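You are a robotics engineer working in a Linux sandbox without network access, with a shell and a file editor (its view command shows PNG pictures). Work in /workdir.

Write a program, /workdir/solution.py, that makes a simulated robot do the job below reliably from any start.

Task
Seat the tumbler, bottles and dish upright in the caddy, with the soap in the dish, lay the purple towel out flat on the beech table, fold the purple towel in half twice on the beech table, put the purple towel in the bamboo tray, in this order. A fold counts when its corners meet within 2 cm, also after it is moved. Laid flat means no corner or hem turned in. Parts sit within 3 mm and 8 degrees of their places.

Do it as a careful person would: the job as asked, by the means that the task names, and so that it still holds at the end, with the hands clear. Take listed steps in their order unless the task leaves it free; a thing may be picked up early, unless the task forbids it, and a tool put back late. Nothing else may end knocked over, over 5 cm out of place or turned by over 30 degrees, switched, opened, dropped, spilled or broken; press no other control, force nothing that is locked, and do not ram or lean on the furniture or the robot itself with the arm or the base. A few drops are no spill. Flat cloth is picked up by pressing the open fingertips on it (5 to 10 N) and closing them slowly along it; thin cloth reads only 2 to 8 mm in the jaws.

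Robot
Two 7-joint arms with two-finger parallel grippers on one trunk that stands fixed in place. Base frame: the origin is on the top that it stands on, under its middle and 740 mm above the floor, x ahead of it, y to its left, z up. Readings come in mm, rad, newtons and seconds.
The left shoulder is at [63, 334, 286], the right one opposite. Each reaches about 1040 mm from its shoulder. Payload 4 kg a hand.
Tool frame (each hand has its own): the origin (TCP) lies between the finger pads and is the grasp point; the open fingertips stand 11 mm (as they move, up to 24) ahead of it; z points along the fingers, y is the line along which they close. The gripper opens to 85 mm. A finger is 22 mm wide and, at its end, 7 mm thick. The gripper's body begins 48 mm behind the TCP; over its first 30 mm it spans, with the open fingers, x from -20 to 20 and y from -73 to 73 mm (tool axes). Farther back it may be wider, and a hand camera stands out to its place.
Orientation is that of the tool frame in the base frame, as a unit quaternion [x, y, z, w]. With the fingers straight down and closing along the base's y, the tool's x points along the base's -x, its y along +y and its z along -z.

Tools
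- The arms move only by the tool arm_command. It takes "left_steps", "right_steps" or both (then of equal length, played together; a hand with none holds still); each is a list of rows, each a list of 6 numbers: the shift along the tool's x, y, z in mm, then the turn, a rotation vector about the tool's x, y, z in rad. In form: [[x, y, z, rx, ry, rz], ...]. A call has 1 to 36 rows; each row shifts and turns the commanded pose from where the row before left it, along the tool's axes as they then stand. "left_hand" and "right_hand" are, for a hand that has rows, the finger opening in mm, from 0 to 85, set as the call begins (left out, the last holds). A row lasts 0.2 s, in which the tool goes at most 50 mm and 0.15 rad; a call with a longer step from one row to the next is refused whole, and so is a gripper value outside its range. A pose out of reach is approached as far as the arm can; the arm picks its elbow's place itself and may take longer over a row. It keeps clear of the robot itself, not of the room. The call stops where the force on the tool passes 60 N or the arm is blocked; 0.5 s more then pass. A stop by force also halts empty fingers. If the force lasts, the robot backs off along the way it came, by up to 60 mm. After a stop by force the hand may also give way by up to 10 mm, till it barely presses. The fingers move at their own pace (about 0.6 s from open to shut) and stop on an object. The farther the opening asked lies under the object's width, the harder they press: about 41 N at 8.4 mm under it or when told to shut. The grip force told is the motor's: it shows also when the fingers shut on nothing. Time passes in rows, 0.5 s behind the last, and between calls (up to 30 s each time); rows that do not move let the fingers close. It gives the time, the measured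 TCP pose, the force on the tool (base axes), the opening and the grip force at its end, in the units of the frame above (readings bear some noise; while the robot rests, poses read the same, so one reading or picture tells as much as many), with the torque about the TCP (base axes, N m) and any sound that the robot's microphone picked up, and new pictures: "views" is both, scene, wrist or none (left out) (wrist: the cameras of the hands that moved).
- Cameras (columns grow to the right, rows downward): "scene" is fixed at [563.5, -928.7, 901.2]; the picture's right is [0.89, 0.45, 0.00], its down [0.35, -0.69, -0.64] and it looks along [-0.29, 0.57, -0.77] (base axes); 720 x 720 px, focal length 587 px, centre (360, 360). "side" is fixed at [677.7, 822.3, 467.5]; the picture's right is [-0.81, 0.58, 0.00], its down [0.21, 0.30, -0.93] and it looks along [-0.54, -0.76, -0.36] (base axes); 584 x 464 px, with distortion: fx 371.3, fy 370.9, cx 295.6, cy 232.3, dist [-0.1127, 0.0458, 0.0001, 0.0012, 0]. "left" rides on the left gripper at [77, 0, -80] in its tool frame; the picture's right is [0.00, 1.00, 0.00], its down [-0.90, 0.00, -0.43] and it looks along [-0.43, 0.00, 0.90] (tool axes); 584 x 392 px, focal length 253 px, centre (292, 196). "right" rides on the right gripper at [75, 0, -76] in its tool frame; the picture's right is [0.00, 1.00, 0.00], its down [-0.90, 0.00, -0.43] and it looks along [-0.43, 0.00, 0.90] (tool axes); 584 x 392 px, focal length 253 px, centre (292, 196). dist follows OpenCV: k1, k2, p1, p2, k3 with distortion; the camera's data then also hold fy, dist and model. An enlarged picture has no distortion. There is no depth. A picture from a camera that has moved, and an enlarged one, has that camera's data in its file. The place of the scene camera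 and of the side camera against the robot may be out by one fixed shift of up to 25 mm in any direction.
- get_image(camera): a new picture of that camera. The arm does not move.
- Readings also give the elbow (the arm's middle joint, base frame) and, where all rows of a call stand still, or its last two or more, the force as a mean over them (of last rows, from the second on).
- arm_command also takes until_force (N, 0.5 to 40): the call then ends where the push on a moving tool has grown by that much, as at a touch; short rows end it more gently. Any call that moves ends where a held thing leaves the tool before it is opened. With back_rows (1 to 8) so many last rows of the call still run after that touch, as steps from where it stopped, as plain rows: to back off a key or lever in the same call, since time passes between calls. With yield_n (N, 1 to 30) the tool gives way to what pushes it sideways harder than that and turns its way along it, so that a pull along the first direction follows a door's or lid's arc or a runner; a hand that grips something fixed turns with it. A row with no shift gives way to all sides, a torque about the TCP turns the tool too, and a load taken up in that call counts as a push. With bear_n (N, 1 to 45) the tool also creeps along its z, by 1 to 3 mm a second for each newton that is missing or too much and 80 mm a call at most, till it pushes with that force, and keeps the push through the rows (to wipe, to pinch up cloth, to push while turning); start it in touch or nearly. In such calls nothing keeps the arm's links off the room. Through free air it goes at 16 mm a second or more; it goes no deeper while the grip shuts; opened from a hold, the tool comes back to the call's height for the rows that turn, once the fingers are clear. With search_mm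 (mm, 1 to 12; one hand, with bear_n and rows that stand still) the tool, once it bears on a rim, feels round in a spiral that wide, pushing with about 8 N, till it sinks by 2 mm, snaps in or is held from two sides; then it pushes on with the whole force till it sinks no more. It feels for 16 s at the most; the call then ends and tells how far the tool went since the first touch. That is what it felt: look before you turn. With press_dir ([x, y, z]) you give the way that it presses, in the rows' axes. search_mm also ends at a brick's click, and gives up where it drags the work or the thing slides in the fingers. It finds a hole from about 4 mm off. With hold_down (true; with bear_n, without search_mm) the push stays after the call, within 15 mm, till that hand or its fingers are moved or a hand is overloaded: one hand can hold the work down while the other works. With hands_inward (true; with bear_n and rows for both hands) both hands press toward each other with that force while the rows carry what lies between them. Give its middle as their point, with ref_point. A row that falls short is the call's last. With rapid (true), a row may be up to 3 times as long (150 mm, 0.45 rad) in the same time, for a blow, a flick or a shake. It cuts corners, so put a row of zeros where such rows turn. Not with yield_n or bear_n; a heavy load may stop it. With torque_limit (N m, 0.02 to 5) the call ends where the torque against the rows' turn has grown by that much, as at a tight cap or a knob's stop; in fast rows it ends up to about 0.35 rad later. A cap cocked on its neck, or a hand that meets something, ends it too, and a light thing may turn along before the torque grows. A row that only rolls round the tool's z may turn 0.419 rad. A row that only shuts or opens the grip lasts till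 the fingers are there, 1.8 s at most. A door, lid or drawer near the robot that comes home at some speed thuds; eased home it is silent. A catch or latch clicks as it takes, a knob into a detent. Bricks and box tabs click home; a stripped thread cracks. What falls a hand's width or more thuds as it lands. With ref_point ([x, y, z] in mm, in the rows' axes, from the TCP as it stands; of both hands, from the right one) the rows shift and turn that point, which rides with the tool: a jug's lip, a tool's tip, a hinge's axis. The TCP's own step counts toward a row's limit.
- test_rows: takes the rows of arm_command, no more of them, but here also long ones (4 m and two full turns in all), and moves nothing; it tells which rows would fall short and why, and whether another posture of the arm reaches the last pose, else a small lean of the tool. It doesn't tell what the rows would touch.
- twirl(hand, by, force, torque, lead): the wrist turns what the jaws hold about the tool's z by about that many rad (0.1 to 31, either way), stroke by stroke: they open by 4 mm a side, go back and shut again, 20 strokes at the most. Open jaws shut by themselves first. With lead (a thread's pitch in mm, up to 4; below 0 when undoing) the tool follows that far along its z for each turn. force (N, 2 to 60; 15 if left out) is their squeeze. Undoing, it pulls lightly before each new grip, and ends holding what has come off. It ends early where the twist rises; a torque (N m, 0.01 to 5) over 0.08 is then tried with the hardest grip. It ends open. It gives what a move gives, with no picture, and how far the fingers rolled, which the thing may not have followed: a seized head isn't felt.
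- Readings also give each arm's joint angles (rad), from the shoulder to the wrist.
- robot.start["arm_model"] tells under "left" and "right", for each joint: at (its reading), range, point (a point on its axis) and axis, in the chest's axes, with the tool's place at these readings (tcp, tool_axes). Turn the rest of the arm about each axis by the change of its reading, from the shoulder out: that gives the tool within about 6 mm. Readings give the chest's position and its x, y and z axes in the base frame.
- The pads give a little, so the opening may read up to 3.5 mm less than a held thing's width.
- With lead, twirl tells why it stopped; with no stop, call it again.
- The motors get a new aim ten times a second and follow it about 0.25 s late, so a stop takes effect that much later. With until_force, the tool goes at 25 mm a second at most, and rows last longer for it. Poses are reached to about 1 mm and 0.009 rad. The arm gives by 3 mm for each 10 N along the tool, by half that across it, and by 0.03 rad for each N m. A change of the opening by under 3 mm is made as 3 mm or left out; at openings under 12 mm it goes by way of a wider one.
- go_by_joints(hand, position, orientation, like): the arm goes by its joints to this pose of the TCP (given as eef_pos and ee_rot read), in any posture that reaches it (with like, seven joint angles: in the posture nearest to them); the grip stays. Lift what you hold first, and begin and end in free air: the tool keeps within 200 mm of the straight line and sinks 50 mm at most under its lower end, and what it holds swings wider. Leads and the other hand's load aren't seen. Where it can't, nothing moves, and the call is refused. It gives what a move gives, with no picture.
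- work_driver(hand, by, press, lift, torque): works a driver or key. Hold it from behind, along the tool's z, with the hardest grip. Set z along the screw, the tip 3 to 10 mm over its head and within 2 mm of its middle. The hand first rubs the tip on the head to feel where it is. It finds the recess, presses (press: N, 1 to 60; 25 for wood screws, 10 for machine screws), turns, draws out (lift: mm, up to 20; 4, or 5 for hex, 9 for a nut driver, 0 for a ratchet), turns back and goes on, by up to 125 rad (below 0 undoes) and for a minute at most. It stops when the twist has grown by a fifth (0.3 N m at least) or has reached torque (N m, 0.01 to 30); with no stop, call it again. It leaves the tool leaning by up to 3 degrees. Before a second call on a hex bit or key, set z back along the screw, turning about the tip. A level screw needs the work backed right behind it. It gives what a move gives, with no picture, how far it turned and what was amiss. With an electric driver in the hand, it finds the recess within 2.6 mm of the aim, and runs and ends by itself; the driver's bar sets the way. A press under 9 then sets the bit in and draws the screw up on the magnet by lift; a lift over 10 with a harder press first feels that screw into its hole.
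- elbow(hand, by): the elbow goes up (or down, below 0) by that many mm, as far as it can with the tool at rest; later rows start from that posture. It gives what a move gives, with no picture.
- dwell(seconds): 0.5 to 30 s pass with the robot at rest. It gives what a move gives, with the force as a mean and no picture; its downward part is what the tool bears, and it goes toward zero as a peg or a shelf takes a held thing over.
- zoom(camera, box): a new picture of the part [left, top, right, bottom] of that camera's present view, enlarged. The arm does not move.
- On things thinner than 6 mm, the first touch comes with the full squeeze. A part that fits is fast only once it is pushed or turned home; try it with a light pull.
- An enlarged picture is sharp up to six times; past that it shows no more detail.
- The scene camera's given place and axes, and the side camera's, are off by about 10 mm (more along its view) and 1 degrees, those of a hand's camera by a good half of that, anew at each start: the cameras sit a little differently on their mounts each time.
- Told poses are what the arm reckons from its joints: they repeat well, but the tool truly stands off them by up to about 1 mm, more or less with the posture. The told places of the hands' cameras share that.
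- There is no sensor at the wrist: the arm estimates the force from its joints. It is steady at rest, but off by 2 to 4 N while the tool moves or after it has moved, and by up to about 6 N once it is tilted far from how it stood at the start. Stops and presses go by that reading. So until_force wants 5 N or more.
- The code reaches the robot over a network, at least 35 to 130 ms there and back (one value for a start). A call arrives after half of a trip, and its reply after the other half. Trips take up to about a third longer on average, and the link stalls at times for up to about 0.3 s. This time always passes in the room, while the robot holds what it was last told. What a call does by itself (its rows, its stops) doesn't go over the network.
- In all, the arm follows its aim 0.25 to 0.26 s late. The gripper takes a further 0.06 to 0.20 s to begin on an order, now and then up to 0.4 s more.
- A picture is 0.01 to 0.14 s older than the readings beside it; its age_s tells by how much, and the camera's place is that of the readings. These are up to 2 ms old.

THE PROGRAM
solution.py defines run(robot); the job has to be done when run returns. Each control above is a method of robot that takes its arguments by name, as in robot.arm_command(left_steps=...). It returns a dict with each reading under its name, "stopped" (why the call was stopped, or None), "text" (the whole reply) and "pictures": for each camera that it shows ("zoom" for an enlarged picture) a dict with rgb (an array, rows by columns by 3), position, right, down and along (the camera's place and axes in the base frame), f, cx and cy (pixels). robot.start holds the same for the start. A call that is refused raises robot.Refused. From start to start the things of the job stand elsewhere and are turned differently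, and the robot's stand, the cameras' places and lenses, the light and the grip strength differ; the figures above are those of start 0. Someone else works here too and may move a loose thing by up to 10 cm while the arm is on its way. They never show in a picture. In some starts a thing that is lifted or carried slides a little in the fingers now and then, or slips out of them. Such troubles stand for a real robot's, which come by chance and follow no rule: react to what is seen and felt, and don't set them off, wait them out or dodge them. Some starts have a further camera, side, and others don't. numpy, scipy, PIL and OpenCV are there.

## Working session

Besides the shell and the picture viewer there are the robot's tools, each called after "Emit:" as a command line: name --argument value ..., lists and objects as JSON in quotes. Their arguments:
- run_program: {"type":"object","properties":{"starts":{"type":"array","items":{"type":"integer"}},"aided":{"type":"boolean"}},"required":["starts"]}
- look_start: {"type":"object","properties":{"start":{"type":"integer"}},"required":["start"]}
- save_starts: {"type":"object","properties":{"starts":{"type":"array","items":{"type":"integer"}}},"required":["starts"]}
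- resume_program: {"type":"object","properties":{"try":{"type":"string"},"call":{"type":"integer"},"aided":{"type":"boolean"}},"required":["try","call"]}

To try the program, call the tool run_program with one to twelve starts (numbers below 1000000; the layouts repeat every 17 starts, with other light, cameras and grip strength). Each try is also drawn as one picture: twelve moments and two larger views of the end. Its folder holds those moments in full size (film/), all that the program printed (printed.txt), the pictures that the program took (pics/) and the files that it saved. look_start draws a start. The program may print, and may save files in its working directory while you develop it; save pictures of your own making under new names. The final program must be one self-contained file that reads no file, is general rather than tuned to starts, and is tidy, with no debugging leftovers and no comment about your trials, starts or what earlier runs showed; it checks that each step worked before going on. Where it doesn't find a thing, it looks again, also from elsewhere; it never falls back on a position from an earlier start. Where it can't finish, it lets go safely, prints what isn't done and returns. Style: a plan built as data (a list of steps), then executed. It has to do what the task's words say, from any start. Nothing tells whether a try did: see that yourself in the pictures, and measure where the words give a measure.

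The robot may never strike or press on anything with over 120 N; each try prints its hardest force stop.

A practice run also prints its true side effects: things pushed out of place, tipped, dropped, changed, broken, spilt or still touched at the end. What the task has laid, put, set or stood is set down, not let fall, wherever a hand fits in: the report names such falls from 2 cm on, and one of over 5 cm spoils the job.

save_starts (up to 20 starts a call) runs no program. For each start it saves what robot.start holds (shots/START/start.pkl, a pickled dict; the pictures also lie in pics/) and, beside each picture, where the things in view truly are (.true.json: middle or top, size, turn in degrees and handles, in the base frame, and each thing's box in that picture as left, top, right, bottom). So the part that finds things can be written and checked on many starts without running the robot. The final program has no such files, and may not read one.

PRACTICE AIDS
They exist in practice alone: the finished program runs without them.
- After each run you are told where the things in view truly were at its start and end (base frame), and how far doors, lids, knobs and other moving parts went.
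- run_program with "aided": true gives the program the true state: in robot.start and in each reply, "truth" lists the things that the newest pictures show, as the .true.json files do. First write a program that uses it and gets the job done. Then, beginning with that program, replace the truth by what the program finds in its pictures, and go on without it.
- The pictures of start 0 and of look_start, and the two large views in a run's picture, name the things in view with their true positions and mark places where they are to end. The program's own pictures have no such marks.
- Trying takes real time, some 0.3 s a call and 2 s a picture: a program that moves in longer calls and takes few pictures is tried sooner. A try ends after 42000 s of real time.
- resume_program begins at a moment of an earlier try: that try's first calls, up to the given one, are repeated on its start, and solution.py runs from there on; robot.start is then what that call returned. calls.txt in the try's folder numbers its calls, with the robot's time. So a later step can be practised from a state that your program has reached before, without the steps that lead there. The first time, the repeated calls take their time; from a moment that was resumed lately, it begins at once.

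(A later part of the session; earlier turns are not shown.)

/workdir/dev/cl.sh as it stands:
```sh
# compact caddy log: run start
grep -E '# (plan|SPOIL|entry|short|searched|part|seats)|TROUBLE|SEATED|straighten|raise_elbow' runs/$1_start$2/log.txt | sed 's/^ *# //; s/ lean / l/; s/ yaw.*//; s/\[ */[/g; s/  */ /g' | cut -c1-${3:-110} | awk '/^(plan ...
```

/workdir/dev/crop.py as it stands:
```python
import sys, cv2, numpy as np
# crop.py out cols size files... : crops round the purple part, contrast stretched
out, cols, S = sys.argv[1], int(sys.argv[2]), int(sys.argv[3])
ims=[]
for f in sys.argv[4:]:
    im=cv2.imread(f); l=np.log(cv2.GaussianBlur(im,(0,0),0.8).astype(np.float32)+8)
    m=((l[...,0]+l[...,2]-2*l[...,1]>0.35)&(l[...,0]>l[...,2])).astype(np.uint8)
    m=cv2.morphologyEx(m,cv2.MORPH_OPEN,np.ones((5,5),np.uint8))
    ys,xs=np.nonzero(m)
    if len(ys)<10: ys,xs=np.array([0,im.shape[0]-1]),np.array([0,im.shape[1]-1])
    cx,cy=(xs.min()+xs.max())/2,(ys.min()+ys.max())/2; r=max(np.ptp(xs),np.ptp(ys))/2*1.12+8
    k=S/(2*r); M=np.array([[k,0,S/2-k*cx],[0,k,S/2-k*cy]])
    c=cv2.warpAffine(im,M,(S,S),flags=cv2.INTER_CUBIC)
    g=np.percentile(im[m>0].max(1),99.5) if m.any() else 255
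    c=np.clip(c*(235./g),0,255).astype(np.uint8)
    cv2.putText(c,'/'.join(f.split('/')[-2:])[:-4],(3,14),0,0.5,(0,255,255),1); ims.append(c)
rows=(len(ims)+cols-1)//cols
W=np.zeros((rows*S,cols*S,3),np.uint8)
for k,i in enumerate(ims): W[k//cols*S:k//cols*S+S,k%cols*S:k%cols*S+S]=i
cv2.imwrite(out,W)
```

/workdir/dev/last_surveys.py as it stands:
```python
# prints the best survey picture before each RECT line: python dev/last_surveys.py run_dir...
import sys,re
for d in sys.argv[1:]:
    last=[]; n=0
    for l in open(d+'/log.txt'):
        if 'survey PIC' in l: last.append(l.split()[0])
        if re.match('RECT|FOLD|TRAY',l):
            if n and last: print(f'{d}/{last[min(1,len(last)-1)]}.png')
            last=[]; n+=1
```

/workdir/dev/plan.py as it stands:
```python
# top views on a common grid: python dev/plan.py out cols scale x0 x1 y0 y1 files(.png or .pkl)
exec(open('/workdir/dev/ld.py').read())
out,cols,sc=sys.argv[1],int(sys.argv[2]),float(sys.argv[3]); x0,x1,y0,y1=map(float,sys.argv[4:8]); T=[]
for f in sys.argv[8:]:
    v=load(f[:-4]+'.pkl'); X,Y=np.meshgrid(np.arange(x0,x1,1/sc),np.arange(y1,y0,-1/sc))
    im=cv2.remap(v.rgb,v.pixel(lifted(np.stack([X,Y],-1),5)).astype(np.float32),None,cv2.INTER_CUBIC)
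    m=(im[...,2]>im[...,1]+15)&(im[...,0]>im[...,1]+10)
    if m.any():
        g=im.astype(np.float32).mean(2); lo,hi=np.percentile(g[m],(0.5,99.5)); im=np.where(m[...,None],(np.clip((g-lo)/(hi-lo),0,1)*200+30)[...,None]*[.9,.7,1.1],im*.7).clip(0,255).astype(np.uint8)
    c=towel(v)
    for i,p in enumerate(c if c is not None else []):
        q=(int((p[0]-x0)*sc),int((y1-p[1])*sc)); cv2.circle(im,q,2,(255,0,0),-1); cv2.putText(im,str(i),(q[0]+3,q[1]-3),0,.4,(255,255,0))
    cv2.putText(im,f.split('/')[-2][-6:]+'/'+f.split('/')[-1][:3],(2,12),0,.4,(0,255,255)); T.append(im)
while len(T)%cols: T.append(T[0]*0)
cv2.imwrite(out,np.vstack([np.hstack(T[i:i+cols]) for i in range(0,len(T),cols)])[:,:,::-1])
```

```bash
cd /workdir; for s in 6 7 8 9 10 11; do echo "=== $s"; grep -E '^(K|RECT|LAY|TIP|TROUBLE|FOLD|TRAY)' runs/018_start$s/log.txt | sed 's/array//g; s/  */ /g; s/\.0//g' | cut -c1-330; done
```

```text
=== 6
K 0 -349.47503634580744 150.86854097302466
RECT (([ 305.1, -131.8]), ([ 0.9, -0.5]), ([215.9, 237.9])) 37348 [([372, -226], 109), ([454, -90], 82)] ([[408, -120, 3], [247, -200, 3], [180, -143, 14], [431, -62, 5]], 0.25)
TIP 478.78811597615913
TIP 548754236416735
RECT (([318.3, -31. ]), ([1. , 0.1]), ([495. , 298.7])) 141630 [([64, 79], 97), ([91, -205], 85), ([581, -149], 90), ([538, 145], 91)] ([[66, 80, 3], [541, 148, 3], [581, -148, 6], [95, -202, 3]], 0.98)
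LAY flip 42 60 0
RECT (([331.6, -61.8]), ([1., 0.]), ([449.7, 302.9])) 130446 [([115, 90], 89), ([106, -215], 80), ([552, -209], 90), ([553, 89], 92)] ([[554, 89, 3], [164, 88, 9], [160, -207, 11], [553, -208, 6]], 0.89)
LAY flip 30 50 20
RECT (([321. , -64.1]), ([1., 0.]), ([468.4, 304.2])) 136870 [([90, 88], 86), ([87, -218], 78), ([553, -210], 91), ([551, 88], 91)] ([[139, 85, 14], [553, 90, 3], [554, -209, 7], [134, -204, 21]], 0.93)
LAY forward 42 60 30
RECT (([389.4, -71.8]), ([1. , 0.1]), ([462.2, 300.5])) 126708 [([150, 63], 91), ([175, -238], 87), ([583, -205], 94), ([610, 81], 82)] ([[151, 64, 3], [602, 87, -18], [597, -195, -81], [176, -234, 3]], 0.9)
RECT (([311.2, -62.2]), ([ 1., -0.]), ([502. , 299.9])) 147704 [([64, 91], 91), ([61, -210], 87), ([560, -215], 90), ([561, 80], 91)] ([[65, 91, 3], [564, 81, 3], [560, -213, 9], [64, -206, 3]], 1)
TROUBLE Traceback (most recent call last):
=== 7
K 1 -373.99999999999994 156.39736951876836
RECT (([ 305.6, -132.2]), ([ 0.9, -0.5]), ([216.4, 237.8])) 37479 [([373, -227], 106), ([456, -90], 79)] ([[408, -120, 3], [247, -200, 3], [180, -142, 14], [431, -62, 5]], 0.25)
TIP 479.64498329493654
TIP 548.1469328565106
RECT (([320.1, -35.3]), ([1. , 0.1]), ([497.2, 294.9])) 136518 [([73, 83], 92), ([91, -208], 84), ([584, -150], 91)] ([[76, 81, 3], [466, 35, 3], [584, -149, 3], [94, -205, 3]], 0.94)
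LAY flip 42 60 30
RECT (([317.3, -8.1]), ([1., 0.]), ([452.1, 297.9])) 129155 [([118, -163], 91), ([549, -147], 88), ([535, 148], 94)] ([[536, 146, 3], [159, 46, 9], [170, -153, 12], [549, -145, 9]], 0.89)
LAY flip 22 60 15
RECT (([308.5, -59.6]), ([1., 0.]), ([472.5, 299. ])) 135487 [([66, 88], 64), ([83, -207], 90), ([544, -203], 94), ([539, 95], 91)] ([[100, 84, 28], [540, 96, 3], [544, -202, 3], [103, -193, 34]], 0.93)
LAY forward 42 60 30
RECT (([373.7, -58.8]), ([1., 0.]), ([425.6, 300.8])) 125496 [([164, 89], 95), ([164, -211], 88), ([587, -209], 85), ([586, 89], 88)] ([[165, 91, 8], [598, 87, -72], [599, -204, -69], [167, -205, 3]], 0.87)
RECT (([311.2, -59.6]), ([ 1., -0.]), ([501.8, 300.2])) 147980 [([63, 90], 94), ([63, -209], 89), ([560, -208], 91), ([561, 87], 91)] ([[67, 92, 8], [562, 89, 4], [559, -206, 7], [66, -203, 3]], 1)
FOLD1 (([379.7, -60. ]), ([1., 0.]), ([191.7, 311.8])) ([[407, 93, 8], [418, 88, 3], [426, -206, 3], [418, -201, 3]], 0.38) {'10': 12, '20': 299, '21': 294, '30': 294, '31': 289, '32': 9}
FOLD2 (([ 385.7, -181.9]), ([ 1. , -0.2]), ([254.3, 246.4])) ([[460, -275, 3], [486, -186, 5], [510, -233, 3], [415, -321, 6]], 0.34) {'10': 92, '20': 65, '21': 52, '30': 64, '31': 152, '32': 129}
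TRAY (([399.6, 248. ]), ([ 1. , -0.2]), ([256.4, 140. ])) [400. 259.] ([[448, 172, 9], [479, 202, 23], [527, 225, 17], [443, 168, 19]], 0.21) {'10': 43, '20': 95, '21': 53, '30': 6, '31': 49, '32': 101}
=== 8
K 2 -424.99999999999994 96.82599279271527
RECT (([ 307. , -183.5]), ([ 0.9, -0.5]), ([214.8, 245.1])) 37453 [([374, -276], 109), ([454, -139], 89)] ([[408, -170, 3], [247, -250, 3], [180, -193, 14], [431, -112, 5]], 0.25)
TIP 485.11481115298886
TIP 558.9921108566739
RECT (([329.8, -30.2]), ([1. , 0.2]), ([498.3, 293.2])) 134277 [([62, 67], 99), ([117, -213], 82), ([598, -136], 89), ([553, 98], 106)] ([[60, 65, 3], [532, 50, 13], [596, -136, 2], [118, -211, 11]], 0.92)
TIP 454.19461687695065
TIP 435.39253553546365
TIP 563.5594201146849
RECT (([279.3, 28.3]), ([0.9, 0.4]), ([491.5, 247.3])) 60467 [([75, 69], 95), ([411, 105], 96)] ([[548, 35, 3], [73, 68, 7], [109, -187, 4], [414, 100, 3]], 0.43)
TIP 451.846710732744
TIP 461.5374632681512
TIP 563.7537849096891
RECT (([323.1, -47.1]), ([1. , 0.1]), ([505.9, 300.7])) 138420 [([57, 66], 89), ([112, -223], 67), ([580, -173], 89), ([556, 102], 91)] ([[546, 94, 37], [58, 63, 8], [109, -214, 16], [577, -175, 3]], 0.95)
=== 9
K 3 -347.50321347219494 176.28665308810105
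RECT (([ 306. , -130.2]), ([ 0.9, -0.5]), ([214.8, 236.8])) 37065 [([372, -225], 105), ([454, -88], 82)] ([[408, -120, 3], [247, -200, 3], [180, -142, 14], [431, -62, 5]], 0.25)
TIP 4770519913309125
TIP 543.7147965615796
RECT (([327.8, -25. ]), ([1. , 0.2]), ([496.2, 297.5])) 141980 [([68, 72], 96), ([115, -212], 92), ([599, -123], 90), ([533, 168], 92)] ([[69, 70, 3], [535, 168, 4], [601, -122, -1], [116, -213, 3]], 0.99)
TIP 510.53153673402
TIP 549.5157959513083
RECT (([312.4, -33.4]), ([1. , 0.1]), ([475.5, 264.3])) 96154 [([84, 76], 87), ([537, 117], 92)] ([[87, -178, 3], [442, -62, 3], [537, 118, 3], [110, 68, 3]], 0.66)
TIP 435.36331953897997
TIP 450.2550166294652
TIP 553.1871835102473
RECT (([322.9, -42. ]), ([1. , 0.1]), ([492.5, 296.8])) 141239 [([61, 73], 92), ([98, -211], 94), ([583, -161], 89), ([545, 134], 91)] ([[100, -211, 4], [583, -162, 3], [546, 134, 3], [61, 71, 3]], 0.98)
FOLD1 (([397. , -67.5]), ([ 1., -0.]), ([247.6, 304.6])) ([[514, -211, 3], [506, -221, 6], [518, 76, 9], [515, 86, 3]], 0.51) {'10': 12, '20': 287, '21': 297, '30': 297, '31': 307, '32': 10}
FOLD2 (([ 375.5, -152.4]), ([1., 0.]), ([288.7, 215.9])) ([[422, -254, 17], [516, -188, 7], [521, -181, 3], [352, -85, 3]], 0.34) {'10': 114, '20': 123, '21': 8, '30': 182, '31': 193, '32': 194}
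TRAY (([380.9, 219.4]), ([1., 0.]), ([293.6, 211.3])) [378. 284.] ([[288, 133, 28], [504, 240, 12], [514, 251, 13], [323, 99, 3]], 0.27) {'10': 241, '20': 254, '21': 14, '30': 48, '31': 229, '32': 244}
=== 10
K 4 -310.47503634580744 155.39736951876836
RECT (([ 305. , -129.9]), ([ 0.9, -0.5]), ([216. , 238.8])) 37401 [([372, -226], 104), ([454, -89], 82)] ([[408, -120, 3], [247, -200, 3], [180, -143, 14], [431, -62, 5]], 0.25)
TIP 483.1641646480004
TIP 555.5784193073017
RECT (([301.8, 30.1]), ([0.9, 0.3]), ([484.4, 231.8])) 76565 [([62, 70], 84), ([545, -9], 103), ([552, 54], 95)] ([[65, 64, 3], [552, 56, 4], [435, 154, 4], [149, -125, 3]], 0.52)
TIP 462.5278478102697
TIP 562.8060234219247
RECT (([323. , -33.1]), ([1. , 0.1]), ([490.3, 298.4])) 141341 [([65, 80], 92), ([98, -208], 86), ([583, -150], 91), ([540, 144], 91)] ([[542, 144, 3], [65, 79, 4], [102, -204, 4], [584, -152, 3]], 0.97)
FOLD1 (([399.9, -51.3]), ([1., 0.]), ([251.1, 311.5])) ([[510, 105, 6], [520, 88, 3], [519, -210, 4], [524, -194, 9]], 0.52) {'10': 19, '20': 315, '21': 298, '30': 299, '31': 282, '32': 16}
FOLD2 (([406.1, -72. ]), ([1., 0.]), ([251.5, 167.9])) ([[521, -121, 3], [522, -144, 4], [525, -158, 6], [532, -132, 20]], 0.29) {'10': 23, '20': 37, '21': 14, '30': 15, '31': 15, '32': 26}
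TRAY (([385.1, 261.4]), ([ 1., -0.]), ([254.3, 159.4])) [385. 258.] ([[499, 215, 9], [496, 191, 9], [502, 177, 11], [505, 200, 24]], 0.25) {'10': 24, '20': 38, '21': 15, '30': 16, '31': 12, '32': 23}
=== 11
K 5 -266.285306791315 183.28665308810105
RECT (([ 307.1, -130.8]), ([ 0.9, -0.5]), ([215.5, 238.1])) 37267 [([457, -89], 79)] ([[408, -120, 3], [247, -200, 3], [180, -142, 14], [431, -62, 5]], 0.25)
TIP 482.134317384689
TROUBLE the hanging tip was not caught
RECT (([348.5, -30.1]), ([0.9, 0.5]), ([205.5, 200.4])) 30932 [([346, -147], 113), ([483, -66], 86)] ([[310, -17, 3], [393, -12, 62], [394, -100, 3], [441, 17, 6]], 0.22)
TIP 260.1123026694431
TIP 498.127503757823
TROUBLE no corner lies next to the held one
RECT (([393.5, 40.9]), ([ 1. , -0.2]), ([240.4, 522. ])) 89401 [([345, 262], 110), ([318, -211], 97), ([454, -216], 88)] ([[548, 269, 12], [330, -131, 3], [316, -211, 3], [343, 261, 9]], 0.6)
TIP 485.78173082156974
TIP 552.1031787628107
RECT (([325.3, -26.8]), ([1. , 0.1]), ([488.6, 297.2])) 138527 [([103, -201], 94), ([583, -142], 92), ([542, 152], 94)] ([[542, 151, 5], [87, 75, 3], [105, -200, 3], [584, -143, 3]], 0.96)
```

```bash
cd /workdir; python3 dev/last_surveys.py runs/018_start{6,7} | tee /tmp/l.txt; python3 dev/plan.py /tmp/a.png 4 0.62 30 630 -330 220 $(head -12 /tmp/l.txt)
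```

```text
runs/018_start6/060_flatten_survey.png
runs/018_start6/073_flatten_survey.png
runs/018_start6/083_flatten_survey.png
runs/018_start6/093_flatten_survey.png
runs/018_start6/100_flatten_survey.png
runs/018_start7/060_flatten_survey.png
runs/018_start7/074_flatten_survey.png
runs/018_start7/087_flatten_survey.png
runs/018_start7/098_flatten_survey.png
runs/018_start7/105_flatten_survey.png
runs/018_start7/117_folds_survey.png
runs/018_start7/130_folds_survey.png
runs/018_start7/146_folds_survey.png
```

View /tmp/a.png

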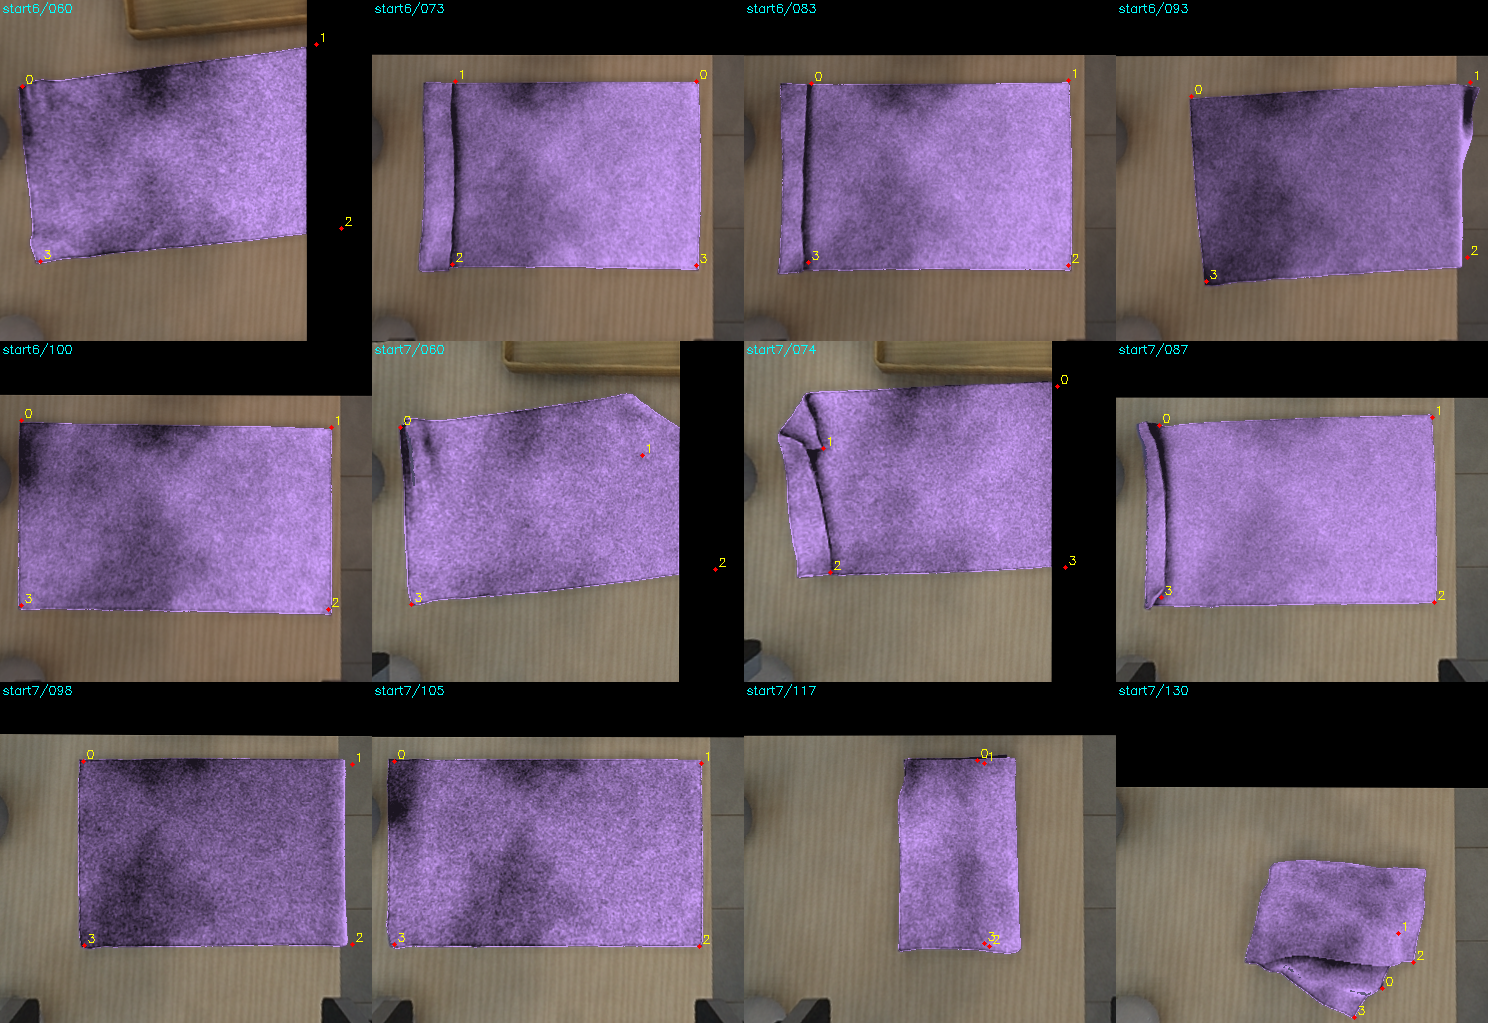

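```bash
cd /workdir; for s in 7 9 10; do echo "== $s"; awk '/fold_mid|FOLD|put_in/' runs/018_start$s/log.txt | grep -v '^FOLD' | cut -c1-170 | sed 's/fold_mid_//; s/drape_//'; done
```

```text
== 7
112_drape t283 L[306, 71, 35]w5.9F3 R[304, -190, 36]w5.9F2 ([[407,92,8],[419,87,3],[425,-207,3],[418,-202,3]],0.38)  
124_drape t310 L[452, -76, 47]w4.0F2 R[306, -76, 47]w4.0F2 ([[460,-275,3],[486,-186,5],[510,-233,3],[415,-321,6]],0.33)  
138_put_in_take t344 L[482, 258, 116]w8.1F1 R[318, 259, 113]w17.7F2 ([[459,184,9],[482,211,25],[518,241,109],[459,184,17]],0.13)  
140_folds_put_in t346 L[484, 258, 50]w8.1F5 R[318, 262, 54]w17.7F10 ([[458,182,16],[482,216,26],[521,242,42],[457,183,29]],0.17)  
141_put_in_side PIC side
142_folds_put_in t347 L[484, 258, 49]w8.1F7 R[318, 261, 55]w17.7F8 ([[458,182,16],[482,216,26],[521,242,42],[457,184,29]],0.17)  
143_folds_put_in t349 L[484, 258, 45]w70.1F4 R[317, 261, 44]w70.1F2 ([[447,172,9],[478,201,19],[528,225,16],[443,168,19]],0.21)  
144_put_in_rise t352 L[482, 318, 260]w70.1F1 R[318, 202, 259]w70.1F1 ([[448,172,9],[479,202,23],[527,225,17],[443,168,19]],0.21)  
== 9
185_drape t417 L[305, 68, 35]w4.9F5 R[305, -187, 37]w4.9F3 ([[514,-211,3],[505,-221,6],[518,76,9],[515,86,3]],0.47)  
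198_drape t447 L[496, -49, 46]w6.5F2 R[299, -49, 45]w6.5F4 ([[422,-254,16],[516,-188,7],[521,-181,3],[352,-85,3]],0.32)  
211_put_in_take t479 L[461, 281, 118]w8.8F2 R[296, 288, 116]w5.2F4 ([[283,131,22],[508,259,75],[513,262,68],[323,97,3]],0.25)  
213_folds_put_in t481 L[462, 280, 49]w8.8F5 R[295, 289, 51]w5.2F4 ([[288,132,35],[507,246,24],[511,249,20],[323,98,3]],0.26)  
214_put_in_side PIC side
215_folds_put_in t482 L[462, 280, 49]w8.8F5 R[295, 290, 50]w5.2F5 ([[287,132,35],[507,247,24],[511,249,20],[323,98,3]],0.26)  
216_folds_put_in t484 L[462, 280, 43]w64.8F2 R[294, 289, 40]w64.1F3 ([[288,132,30],[504,240,12],[514,251,13],[323,99,3]],0.27)  
217_put_in_rise t486 L[462, 340, 260]w64.8F2 R[294, 228, 259]w64.1F2 ([[288,133,28],[504,240,12],[514,251,13],[323,99,3]],0.27)  
== 10
135_drape t296 L[304, 69, 38]w4.8F5 R[304, -187, 36]w6.1F4 ([[509,107,6],[519,90,3],[524,-208,4],[528,-192,9]],0.5)  
147_drape t322 L[503, -13, 47]w8.4F2 R[301, -12, 48]w10.1F2 ([[521,-121,3],[522,-144,4],[525,-158,6],[532,-132,20]],0.26)  
160_put_in_take t350 L[467, 260, 114]w18.1F3 R[298, 260, 117]w12.8F5 ([[498,252,55],[496,230,46],[501,210,58],[500,225,75]],0.16)  
162_folds_put_in t352 L[470, 256, 50]w17.6F6 R[302, 261, 52]w12.8F5 ([[501,234,8],[498,209,10],[504,197,14],[503,217,24]],0.19)  
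163_put_in_side PIC side
164_folds_put_in t354 L[470, 256, 50]w17.6F8 R[302, 261, 52]w12.8F5 ([[501,234,8],[498,209,10],[504,197,14],[503,217,24]],0.19)  
165_folds_put_in t356 L[470, 256, 42]w80.4F2 R[301, 259, 39]w80.4F3 ([[499,215,9],[496,191,9],[502,177,11],[505,200,24]],0.25)  
166_put_in_rise t357 L[469, 315, 260]w80.4F1 R[301, 197, 260]w80.4F3 ([[499,215,9],[496,191,9],[502,177,11],[505,200,24]],0.25)  
```

```bash
cd /workdir; ls runs/018_start7/*.png | grep -E 'side' ; ls runs/018_start9/*.png | grep -E 'side|close'; ls runs/018_start10/*.png | grep -E 'side|close'
```

```text
runs/018_start7/111_take_side.png
runs/018_start7/113_drape_side.png
runs/018_start7/123_take_side.png
runs/018_start7/125_drape_side.png
runs/018_start7/139_take_side.png
runs/018_start7/141_put_in_side.png
runs/018_start9/184_take_side.png
runs/018_start9/186_drape_side.png
runs/018_start9/197_take_side.png
runs/018_start9/199_drape_side.png
runs/018_start9/206_folds_close.png
runs/018_start9/212_take_side.png
runs/018_start9/214_put_in_side.png
runs/018_start10/134_take_side.png
runs/018_start10/136_drape_side.png
runs/018_start10/146_take_side.png
runs/018_start10/148_drape_side.png
runs/018_start10/155_folds_close.png
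runs/018_start10/161_take_side.png
runs/018_start10/163_put_in_side.png
```

```bash
cd /workdir; python3 dev/crop.py /tmp/a.png 4 330 runs/018_start7/{111_take,113_drape,123_take,125_drape}_side.png runs/018_start9/{184_take,186_drape,197_take,199_drape}_side.png runs/018_start10/{134_take,136_drape,146_take,148_drape}_side.png; for s in 7 9 10; do echo == $s; awk '/^RECT/{buf=""} {buf=buf"\n"$0} /^FOLD2/{print buf; exit}' runs/018_start$s/log.txt | grep -vE 'PIC|RECT|FOLD|survey|park' | cut -c1-150; done
```

```text
== 7

107_take_pinch t268 L[310, 73, 26]w60.5F2 R[311, -191, 26]w60.5F0 ([[67,92,8],[562,89,4],[559,-206,7],[66,-203,3]],1.0)  
108_take_pinch t269 L[311, 72, 22]w60.8F9 R[311, -190, 23]w60.8F6 ([[67,92,8],[561,89,4],[559,-206,7],[66,-203,3]],1.0)  
109_take_pinch t275 L[312, 72, 28]w6.8F9 R[311, -190, 28]w6.5F9 ([[88,91,8],[539,88,4],[538,-210,7],[87,-206,3]],0.93)  
110_drape_take t279 L[623, 71, 189]w5.9F1 R[625, -190, 189]w5.9F2 ([[542,91,15],[553,87,3],[557,-208,3],[550,-202,3]],0.2)  
112_fold_mid_drape t283 L[306, 71, 35]w5.9F3 R[304, -190, 36]w5.9F2 ([[407,92,8],[419,87,3],[425,-207,3],[418,-202,3]],0.38)  
114_drape_release t284 L[281, 72, 35]w70.1F0 R[280, -190, 36]w70.1F1 ([[407,93,8],[418,88,3],[426,-206,3],[418,-201,3]],0.38)  
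115_release_rise t286 L[280, 132, 260]w69.8F1 R[279, -251, 260]w70.1F1 ([[407,93,8],[418,88,3],[426,-206,3],[418,-201,3]],0.38)  
119_take_pinch t299 L[452, -62, 35]w49.9F6 R[303, -58, 32]w50.5F5 ([[407,92,8],[418,87,3],[426,-206,3],[419,-201,3]],0.38)  
120_take_pinch t300 L[452, -62, 34]w50.5F8 R[303, -59, 30]w50.5F4 ([[407,92,8],[418,87,3],[426,-206,3],[419,-201,3]],0.38)  
121_take_pinch t302 L[453, -62, 35]w4.3F9 R[304, -57, 30]w4.7F10 ([[414,81,8],[425,75,3],[427,-199,3],[420,-193,3]],0.35)  
122_drape_take t307 L[451, -276, 183]w4.0F3 R[305, -277, 185]w4.0F2 ([[474,-288,3],[500,-259,29],[503,-344,32],[481,-334,15]],0.16)  
124_fold_mid_drape t310 L[452, -76, 47]w4.0F2 R[306, -76, 47]w4.0F2 ([[460,-275,3],[486,-186,5],[510,-233,3],[415,-321,6]],0.33)  
126_drape_release t311 L[452, -52, 60]w34.1F2 R[305, -51, 60]w34.1F1 ([[460,-275,3],[486,-186,5],[510,-233,3],[415,-321,6]],0.34)  
127_release_rise t313 L[452, 9, 260]w34.1F4 R[305, -113, 260]w34.1F0 ([[460,-275,3],[486,-186,5],[510,-233,3],[415,-321,6]],0.34)  
128_rise_raise_elbow t316 L[452, 8, 260]w34.1F2 ([[460,-275,3],[486,-186,5],[510,-233,3],[415,-321,6]],0.34)  
== 9

180_take_pinch t405 L[305, 87, 26]w60.5F2 R[338, -168, 26]w59.9F4 ([[100,-211,4],[583,-162,3],[546,134,3],[61,71,3]],0.98)  
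181_take_pinch t406 L[306, 87, 23]w60.5F4 R[338, -168, 22]w60.5F8 ([[100,-211,4],[583,-162,3],[546,134,3],[61,71,3]],0.98)  
182_take_pinch t409 L[306, 86, 28]w10.1F10 R[340, -167, 28]w5.6F8 ([[122,-217,3],[557,-164,3],[520,131,3],[86,77,5]],0.9)  
183_drape_take t413 L[625, 68, 189]w4.9F3 R[624, -188, 186]w4.9F4 ([[583,-199,-63],[609,-214,-52],[627,81,-58],[615,91,-55]],0.07)  
185_fold_mid_drape t417 L[305, 68, 35]w4.9F5 R[305, -187, 37]w4.9F3 ([[514,-211,3],[505,-221,6],[518,76,9],[515,86,3]],0.47)  
187_drape_release t418 L[280, 67, 34]w70.7F2 R[280, -187, 36]w70.7F2 ([[514,-211,3],[506,-221,6],[518,76,9],[515,86,3]],0.51)  
188_release_rise t420 L[281, 126, 260]w70.7F2 R[280, -247, 261]w70.7F3 ([[514,-211,3],[506,-221,6],[518,76,9],[515,86,3]],0.51)  
193_take_pinch t433 L[499, -68, 31]w49.7F1 R[296, -67, 30]w50.4F2 ([[515,-211,3],[506,-221,6],[520,75,9],[516,85,3]],0.51)  
194_take_pinch t434 L[499, -68, 28]w50.0F7 R[297, -66, 27]w50.8F9 ([[515,-211,3],[506,-221,6],[520,75,9],[516,85,3]],0.51)  
195_take_pinch t439 L[501, -70, 30]w7.2F9 R[298, -65, 30]w7.9F8 ([[517,-203,4],[513,-203,9],[525,54,9],[520,73,3]],0.47)  
196_drape_take t444 L[496, -248, 181]w6.5F1 R[299, -250, 184]w6.8F4 ([[435,-257,4],[508,-276,38],[518,-252,37],[342,-123,3]],0.21)  
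198_fold_mid_drape t447 L[496, -49, 46]w6.5F2 R[299, -49, 45]w6.5F4 ([[422,-254,16],[516,-188,7],[521,-181,3],[352,-85,3]],0.32)  
200_drape_release t448 L[498, -24, 60]w34.4F2 R[299, -24, 60]w34.4F6 ([[422,-254,17],[516,-188,7],[521,-181,3],[352,-85,3]],0.34)  
201_release_rise t451 L[497, 36, 260]w34.4F3 R[299, -85, 259]w34.4F4 ([[422,-254,17],[516,-188,7],[521,-181,3],[352,-85,3]],0.34)  
202_rise_raise_elbow t454 L[497, 36, 259]w34.4F2 ([[422,-254,17],[516,-188,7],[521,-181,3],[352,-85,3]],0.34)  
== 10

130_take_pinch t281 L[305, 95, 26]w60.5F1 R[338, -161, 26]w60.5F3 ([[542,144,3],[65,79,4],[102,-204,4],[584,-152,3]],0.97)  
131_take_pinch t282 L[306, 95, 23]w60.5F3 R[338, -160, 22]w60.5F9 ([[542,144,3],[65,79,4],[102,-204,4],[584,-152,3]],0.97)  
132_take_pinch t288 L[308, 94, 30]w6.1F9 R[338, -160, 27]w6.3F11 ([[518,145,3],[80,85,7],[116,-210,3],[565,-151,3]],0.92)  
133_drape_take t292 L[624, 69, 187]w4.8F1 R[625, -189, 190]w6.1F3 ([[612,102,-50],[592,82,-65],[578,-208,-61],[596,-194,-63]],0.1)  
135_fold_mid_drape t296 L[304, 69, 38]w4.8F5 R[304, -187, 36]w6.1F4 ([[509,107,6],[519,90,3],[524,-208,4],[528,-192,9]],0.5)  
137_drape_release t298 L[279, 69, 37]w69.9F1 R[280, -187, 36]w69.9F3 ([[510,105,6],[520,88,3],[519,-210,4],[524,-194,9]],0.52)  
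138_release_rise t300 L[278, 128, 260]w69.9F1 R[278, -247, 260]w69.9F3 ([[510,105,6],[520,88,3],[519,-210,4],[524,-194,9]],0.52)  
142_take_pinch t311 L[504, -49, 30]w69.9F0 R[300, -53, 31]w69.9F3 ([[510,105,6],[520,88,3],[519,-210,4],[524,-194,9]],0.52)  
143_take_pinch t312 L[504, -49, 24]w69.9F3 R[300, -53, 24]w69.9F3 ([[511,104,6],[520,88,3],[519,-210,4],[525,-194,9]],0.52)  
144_take_pinch t315 L[504, -52, 30]w10.5F10 R[302, -51, 30]w11.1F8 ([[520,72,9],[527,63,3],[524,-183,4],[529,-165,9]],0.44)  
145_drape_take t318 L[502, -210, 171]w8.4F2 R[299, -214, 174]w10.1F1 ([[519,-222,34],[520,-245,27],[523,-253,28],[529,-255,64]],0.12)  
147_fold_mid_drape t322 L[503, -13, 47]w8.4F2 R[301, -12, 48]w10.1F2 ([[521,-121,3],[522,-144,4],[525,-158,6],[532,-132,20]],0.26)  
149_drape_release t323 L[503, 12, 60]w34.4F3 R[302, 12, 61]w34.0F3 ([[521,-121,3],[522,-144,4],[525,-158,6],[532,-132,20]],0.29)  
150_release_rise t325 L[502, 72, 260]w34.4F1 R[301, -48, 260]w34.0F2 ([[521,-121,3],[522,-144,4],[525,-158,6],[532,-132,20]],0.29)  
151_rise_raise_elbow t328 L[503, 72, 260]w34.4F3 ([[521,-121,3],[522,-144,4],[525,-158,6],[532,-132,20]],0.29)  
```

View /tmp/a.png

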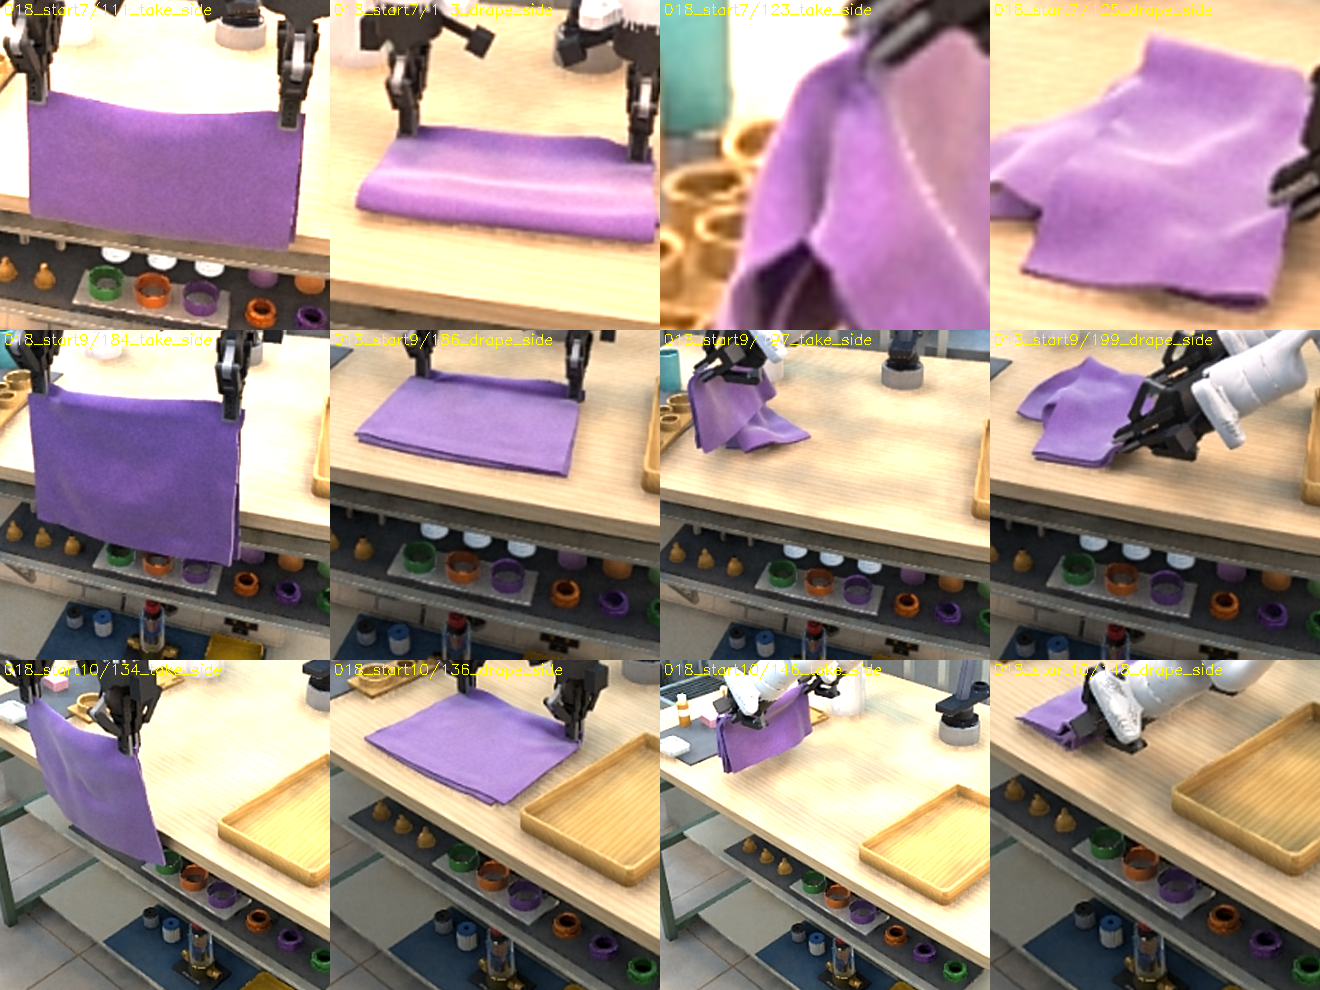

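```bash
cd /workdir
ls -d runs/01[2678]*; for s in 0 5; do grep -nE '^(RECT|FOLD|TRAY)|_rise' runs/012_start$s/log.txt | cut -c1-220 | tail -12; done; python3 dev/last_surveys.py runs/018_start{8,9,10,11} | head -11 > /tmp/l.txt; python3 dev/plan.py /tmp/a.png 4 0.55 30 650 -330 300 $(cat /tmp/l.txt)
```

```text
runs/012_start0
runs/012_start1
runs/012_start2
runs/012_start3
runs/012_start4
runs/012_start5
runs/016_start3
runs/017_start3
runs/018_start10
runs/018_start11
runs/018_start6
runs/018_start7
runs/018_start8
runs/018_start9
50:044_release_rise t109 L[250, 127, 260]w69.9F2 R[249, -227, 261]w69.9F3 ([[64,82,8],[552,89,3],[539,-210,3],[50,-179,3]],0.96)  
53:RECT (array([308.6, -56.3]), array([ 1., -0.]), array([477.2, 289.3])) 130902 [([75.0, 71.0], 96), ([62.0, -184.0], 84), ([537.0, -212.0], 91), ([548.0, 77.0], 92)] ([[64, 82, 8], [552, 89, 3], [539, -210, 3], [50, -1
63:055_release_rise t143 L[594, 129, 261]w69.9F1 R[594, -244, 260]w70.4F1 ([[143,91,7],[569,92,3],[577,-202,3],[143,-202,3]],0.93)  
66:RECT (array([377. , -63.1]), array([1., 0.]), array([455.9, 294.2])) 126385 [([153.0, 80.0], 95), ([153.0, -206.0], 90), ([609.0, -213.0], 63), ([602.0, 85.0], 78)] ([[143, 91, 7], [569, 92, 3], [577, -202, 3], [143, 
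72:062_draw_back_rise t159 L[249, 98, 261]w0.0F2 R[249, -217, 260]w0.0F2 ([[75,95,8],[566,83,3],[547,-212,3],[55,-193,3]],1.0)  
75:RECT (array([314.6, -61.9]), array([ 1., -0.]), array([485.8, 289.4])) 136200 [([86.0, 83.0], 96), ([67.0, -198.0], 89), ([543.0, -214.0], 97), ([562.0, 70.0], 93)] ([[75, 95, 8], [566, 83, 3], [547, -212, 3], [55, -1
84:073_release_rise t185 L[275, 127, 260]w70.4F2 R[275, -247, 260]w70.8F1 ([[480,96,3],[523,88,3],[508,-210,8],[485,-196,3]],0.5)  
87:FOLD1 (array([402.9, -61.3]), array([ 1., -0.]), array([234.6, 299.9])) ([[480, 96, 3], [523, 88, 3], [508, -210, 8], [485, -196, 3]], 0.5) {'10': 43, '20': 307, '21': 298, '30': 292, '31': 286, '32': 26}
95:083_release_rise t210 L[498, 120, 260]w69.9F2 R[306, -1, 260]w69.9F2 ([[496,-58,4],[517,-15,3],[521,-81,12],[522,-65,6]],0.25)  
98:FOLD2 (array([405.5, -20.7]), array([1., 0.]), array([240.7, 146.4])) ([[496, -58, 4], [517, -15, 3], [521, -81, 12], [522, -65, 6]], 0.25) {'10': 47, '20': 33, '21': 66, '30': 26, '31': 50, '32': 16}
106:093_release_rise t235 L[494, 372, 259]w80.0F1 R[306, 278, 260]w80.0F1 ([[483,192,19],[504,219,9],[497,209,24],[503,222,16]],0.26)  
109:TRAY (array([386.4, 288.7]), array([ 1. , -0.2]), array([245.7, 153.2])) [390. 270.] ([[483, 192, 19], [504, 219, 9], [497, 209, 24], [503, 222, 16]], 0.26) {'10': 34, '20': 22, '21': 12, '30': 36, '31': 3, '32': 14}
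60:052_release_rise t96 L[567, 258, 260]w85.2F3 ([[327,-59,3],[565,236,38],[335,165,42],[405,-281,31]],0.44)  
66:057_release_rise t103 R[400, -256, 260]w84.8F2 ([[327,-59,3],[565,236,38],[335,165,42],[431,-276,3]],0.46)  
73:RECT (array([391.9,  16.8]), array([ 1. , -0.3]), array([224.3, 548.2])) 68439 [([317.0, 183.0], 74)] ([[327, -59, 3], [565, 236, 38], [335, 165, 42], [431, -276, 3]], 0.46)
110:095_release_rise t183 L[564, 247, 260]w85.2F2 ([[412,-290,24],[390,155,5],[565,239,25],[259,-90,4]],0.48)  
120:105_release_rise t211 L[249, 128, 261]w70.4F2 R[249, -228, 261]w70.0F2 ([[101,-213,7],[570,-173,3],[547,124,5],[64,71,3]],0.97)  
127:RECT (array([319.5, -49.4]), array([1. , 0.1]), array([487.2, 295.5])) 139234 [([67.0, 70.0], 97), ([103.0, -214.0], 92), ([567.0, -174.0], 92), ([547.0, 121.0], 90)] ([[101, -213, 7], [570, -173, 3], [547, 124, 5], 
136:120_release_rise t246 L[263, 132, 260]w70.0F2 R[272, -245, 260]w70.4F3 ([[525,-195,3],[526,-189,9],[508,109,10],[507,99,3]],0.51)  
139:FOLD1 (array([397.2, -50.2]), array([1., 0.]), array([250.4, 299. ])) ([[525, -195, 3], [526, -189, 9], [508, 109, 10], [507, 99, 3]], 0.51) {'10': 6, '20': 304, '21': 298, '30': 294, '31': 288, '32': 10}
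147:130_release_rise t271 L[501, 148, 259]w80.4F4 R[294, 28, 260]w80.4F1 ([[511,-74,5],[519,-59,19],[519,-45,3],[516,-66,3]],0.27)  
150:FOLD2 (array([396. ,   8.3]), array([ 1., -0.]), array([250.4, 162.7])) ([[511, -74, 5], [519, -59, 19], [519, -45, 3], [516, -66, 3]], 0.27) {'10': 17, '20': 30, '21': 14, '30': 9, '31': 7, '32': 21}
158:140_release_rise t295 L[492, 398, 260]w70.4F4 R[302, 262, 260]w70.4F1 ([[523,223,15],[527,238,23],[539,268,9],[529,225,9]],0.27)  
161:TRAY (array([400.8, 293.2]), array([1. , 0.1]), array([258.7, 150.1])) [402. 273.] ([[523, 223, 15], [527, 238, 23], [539, 268, 9], [529, 225, 9]], 0.27) {'10': 15, '20': 47, '21': 32, '30': 6, '31': 13, '32': 44}
```

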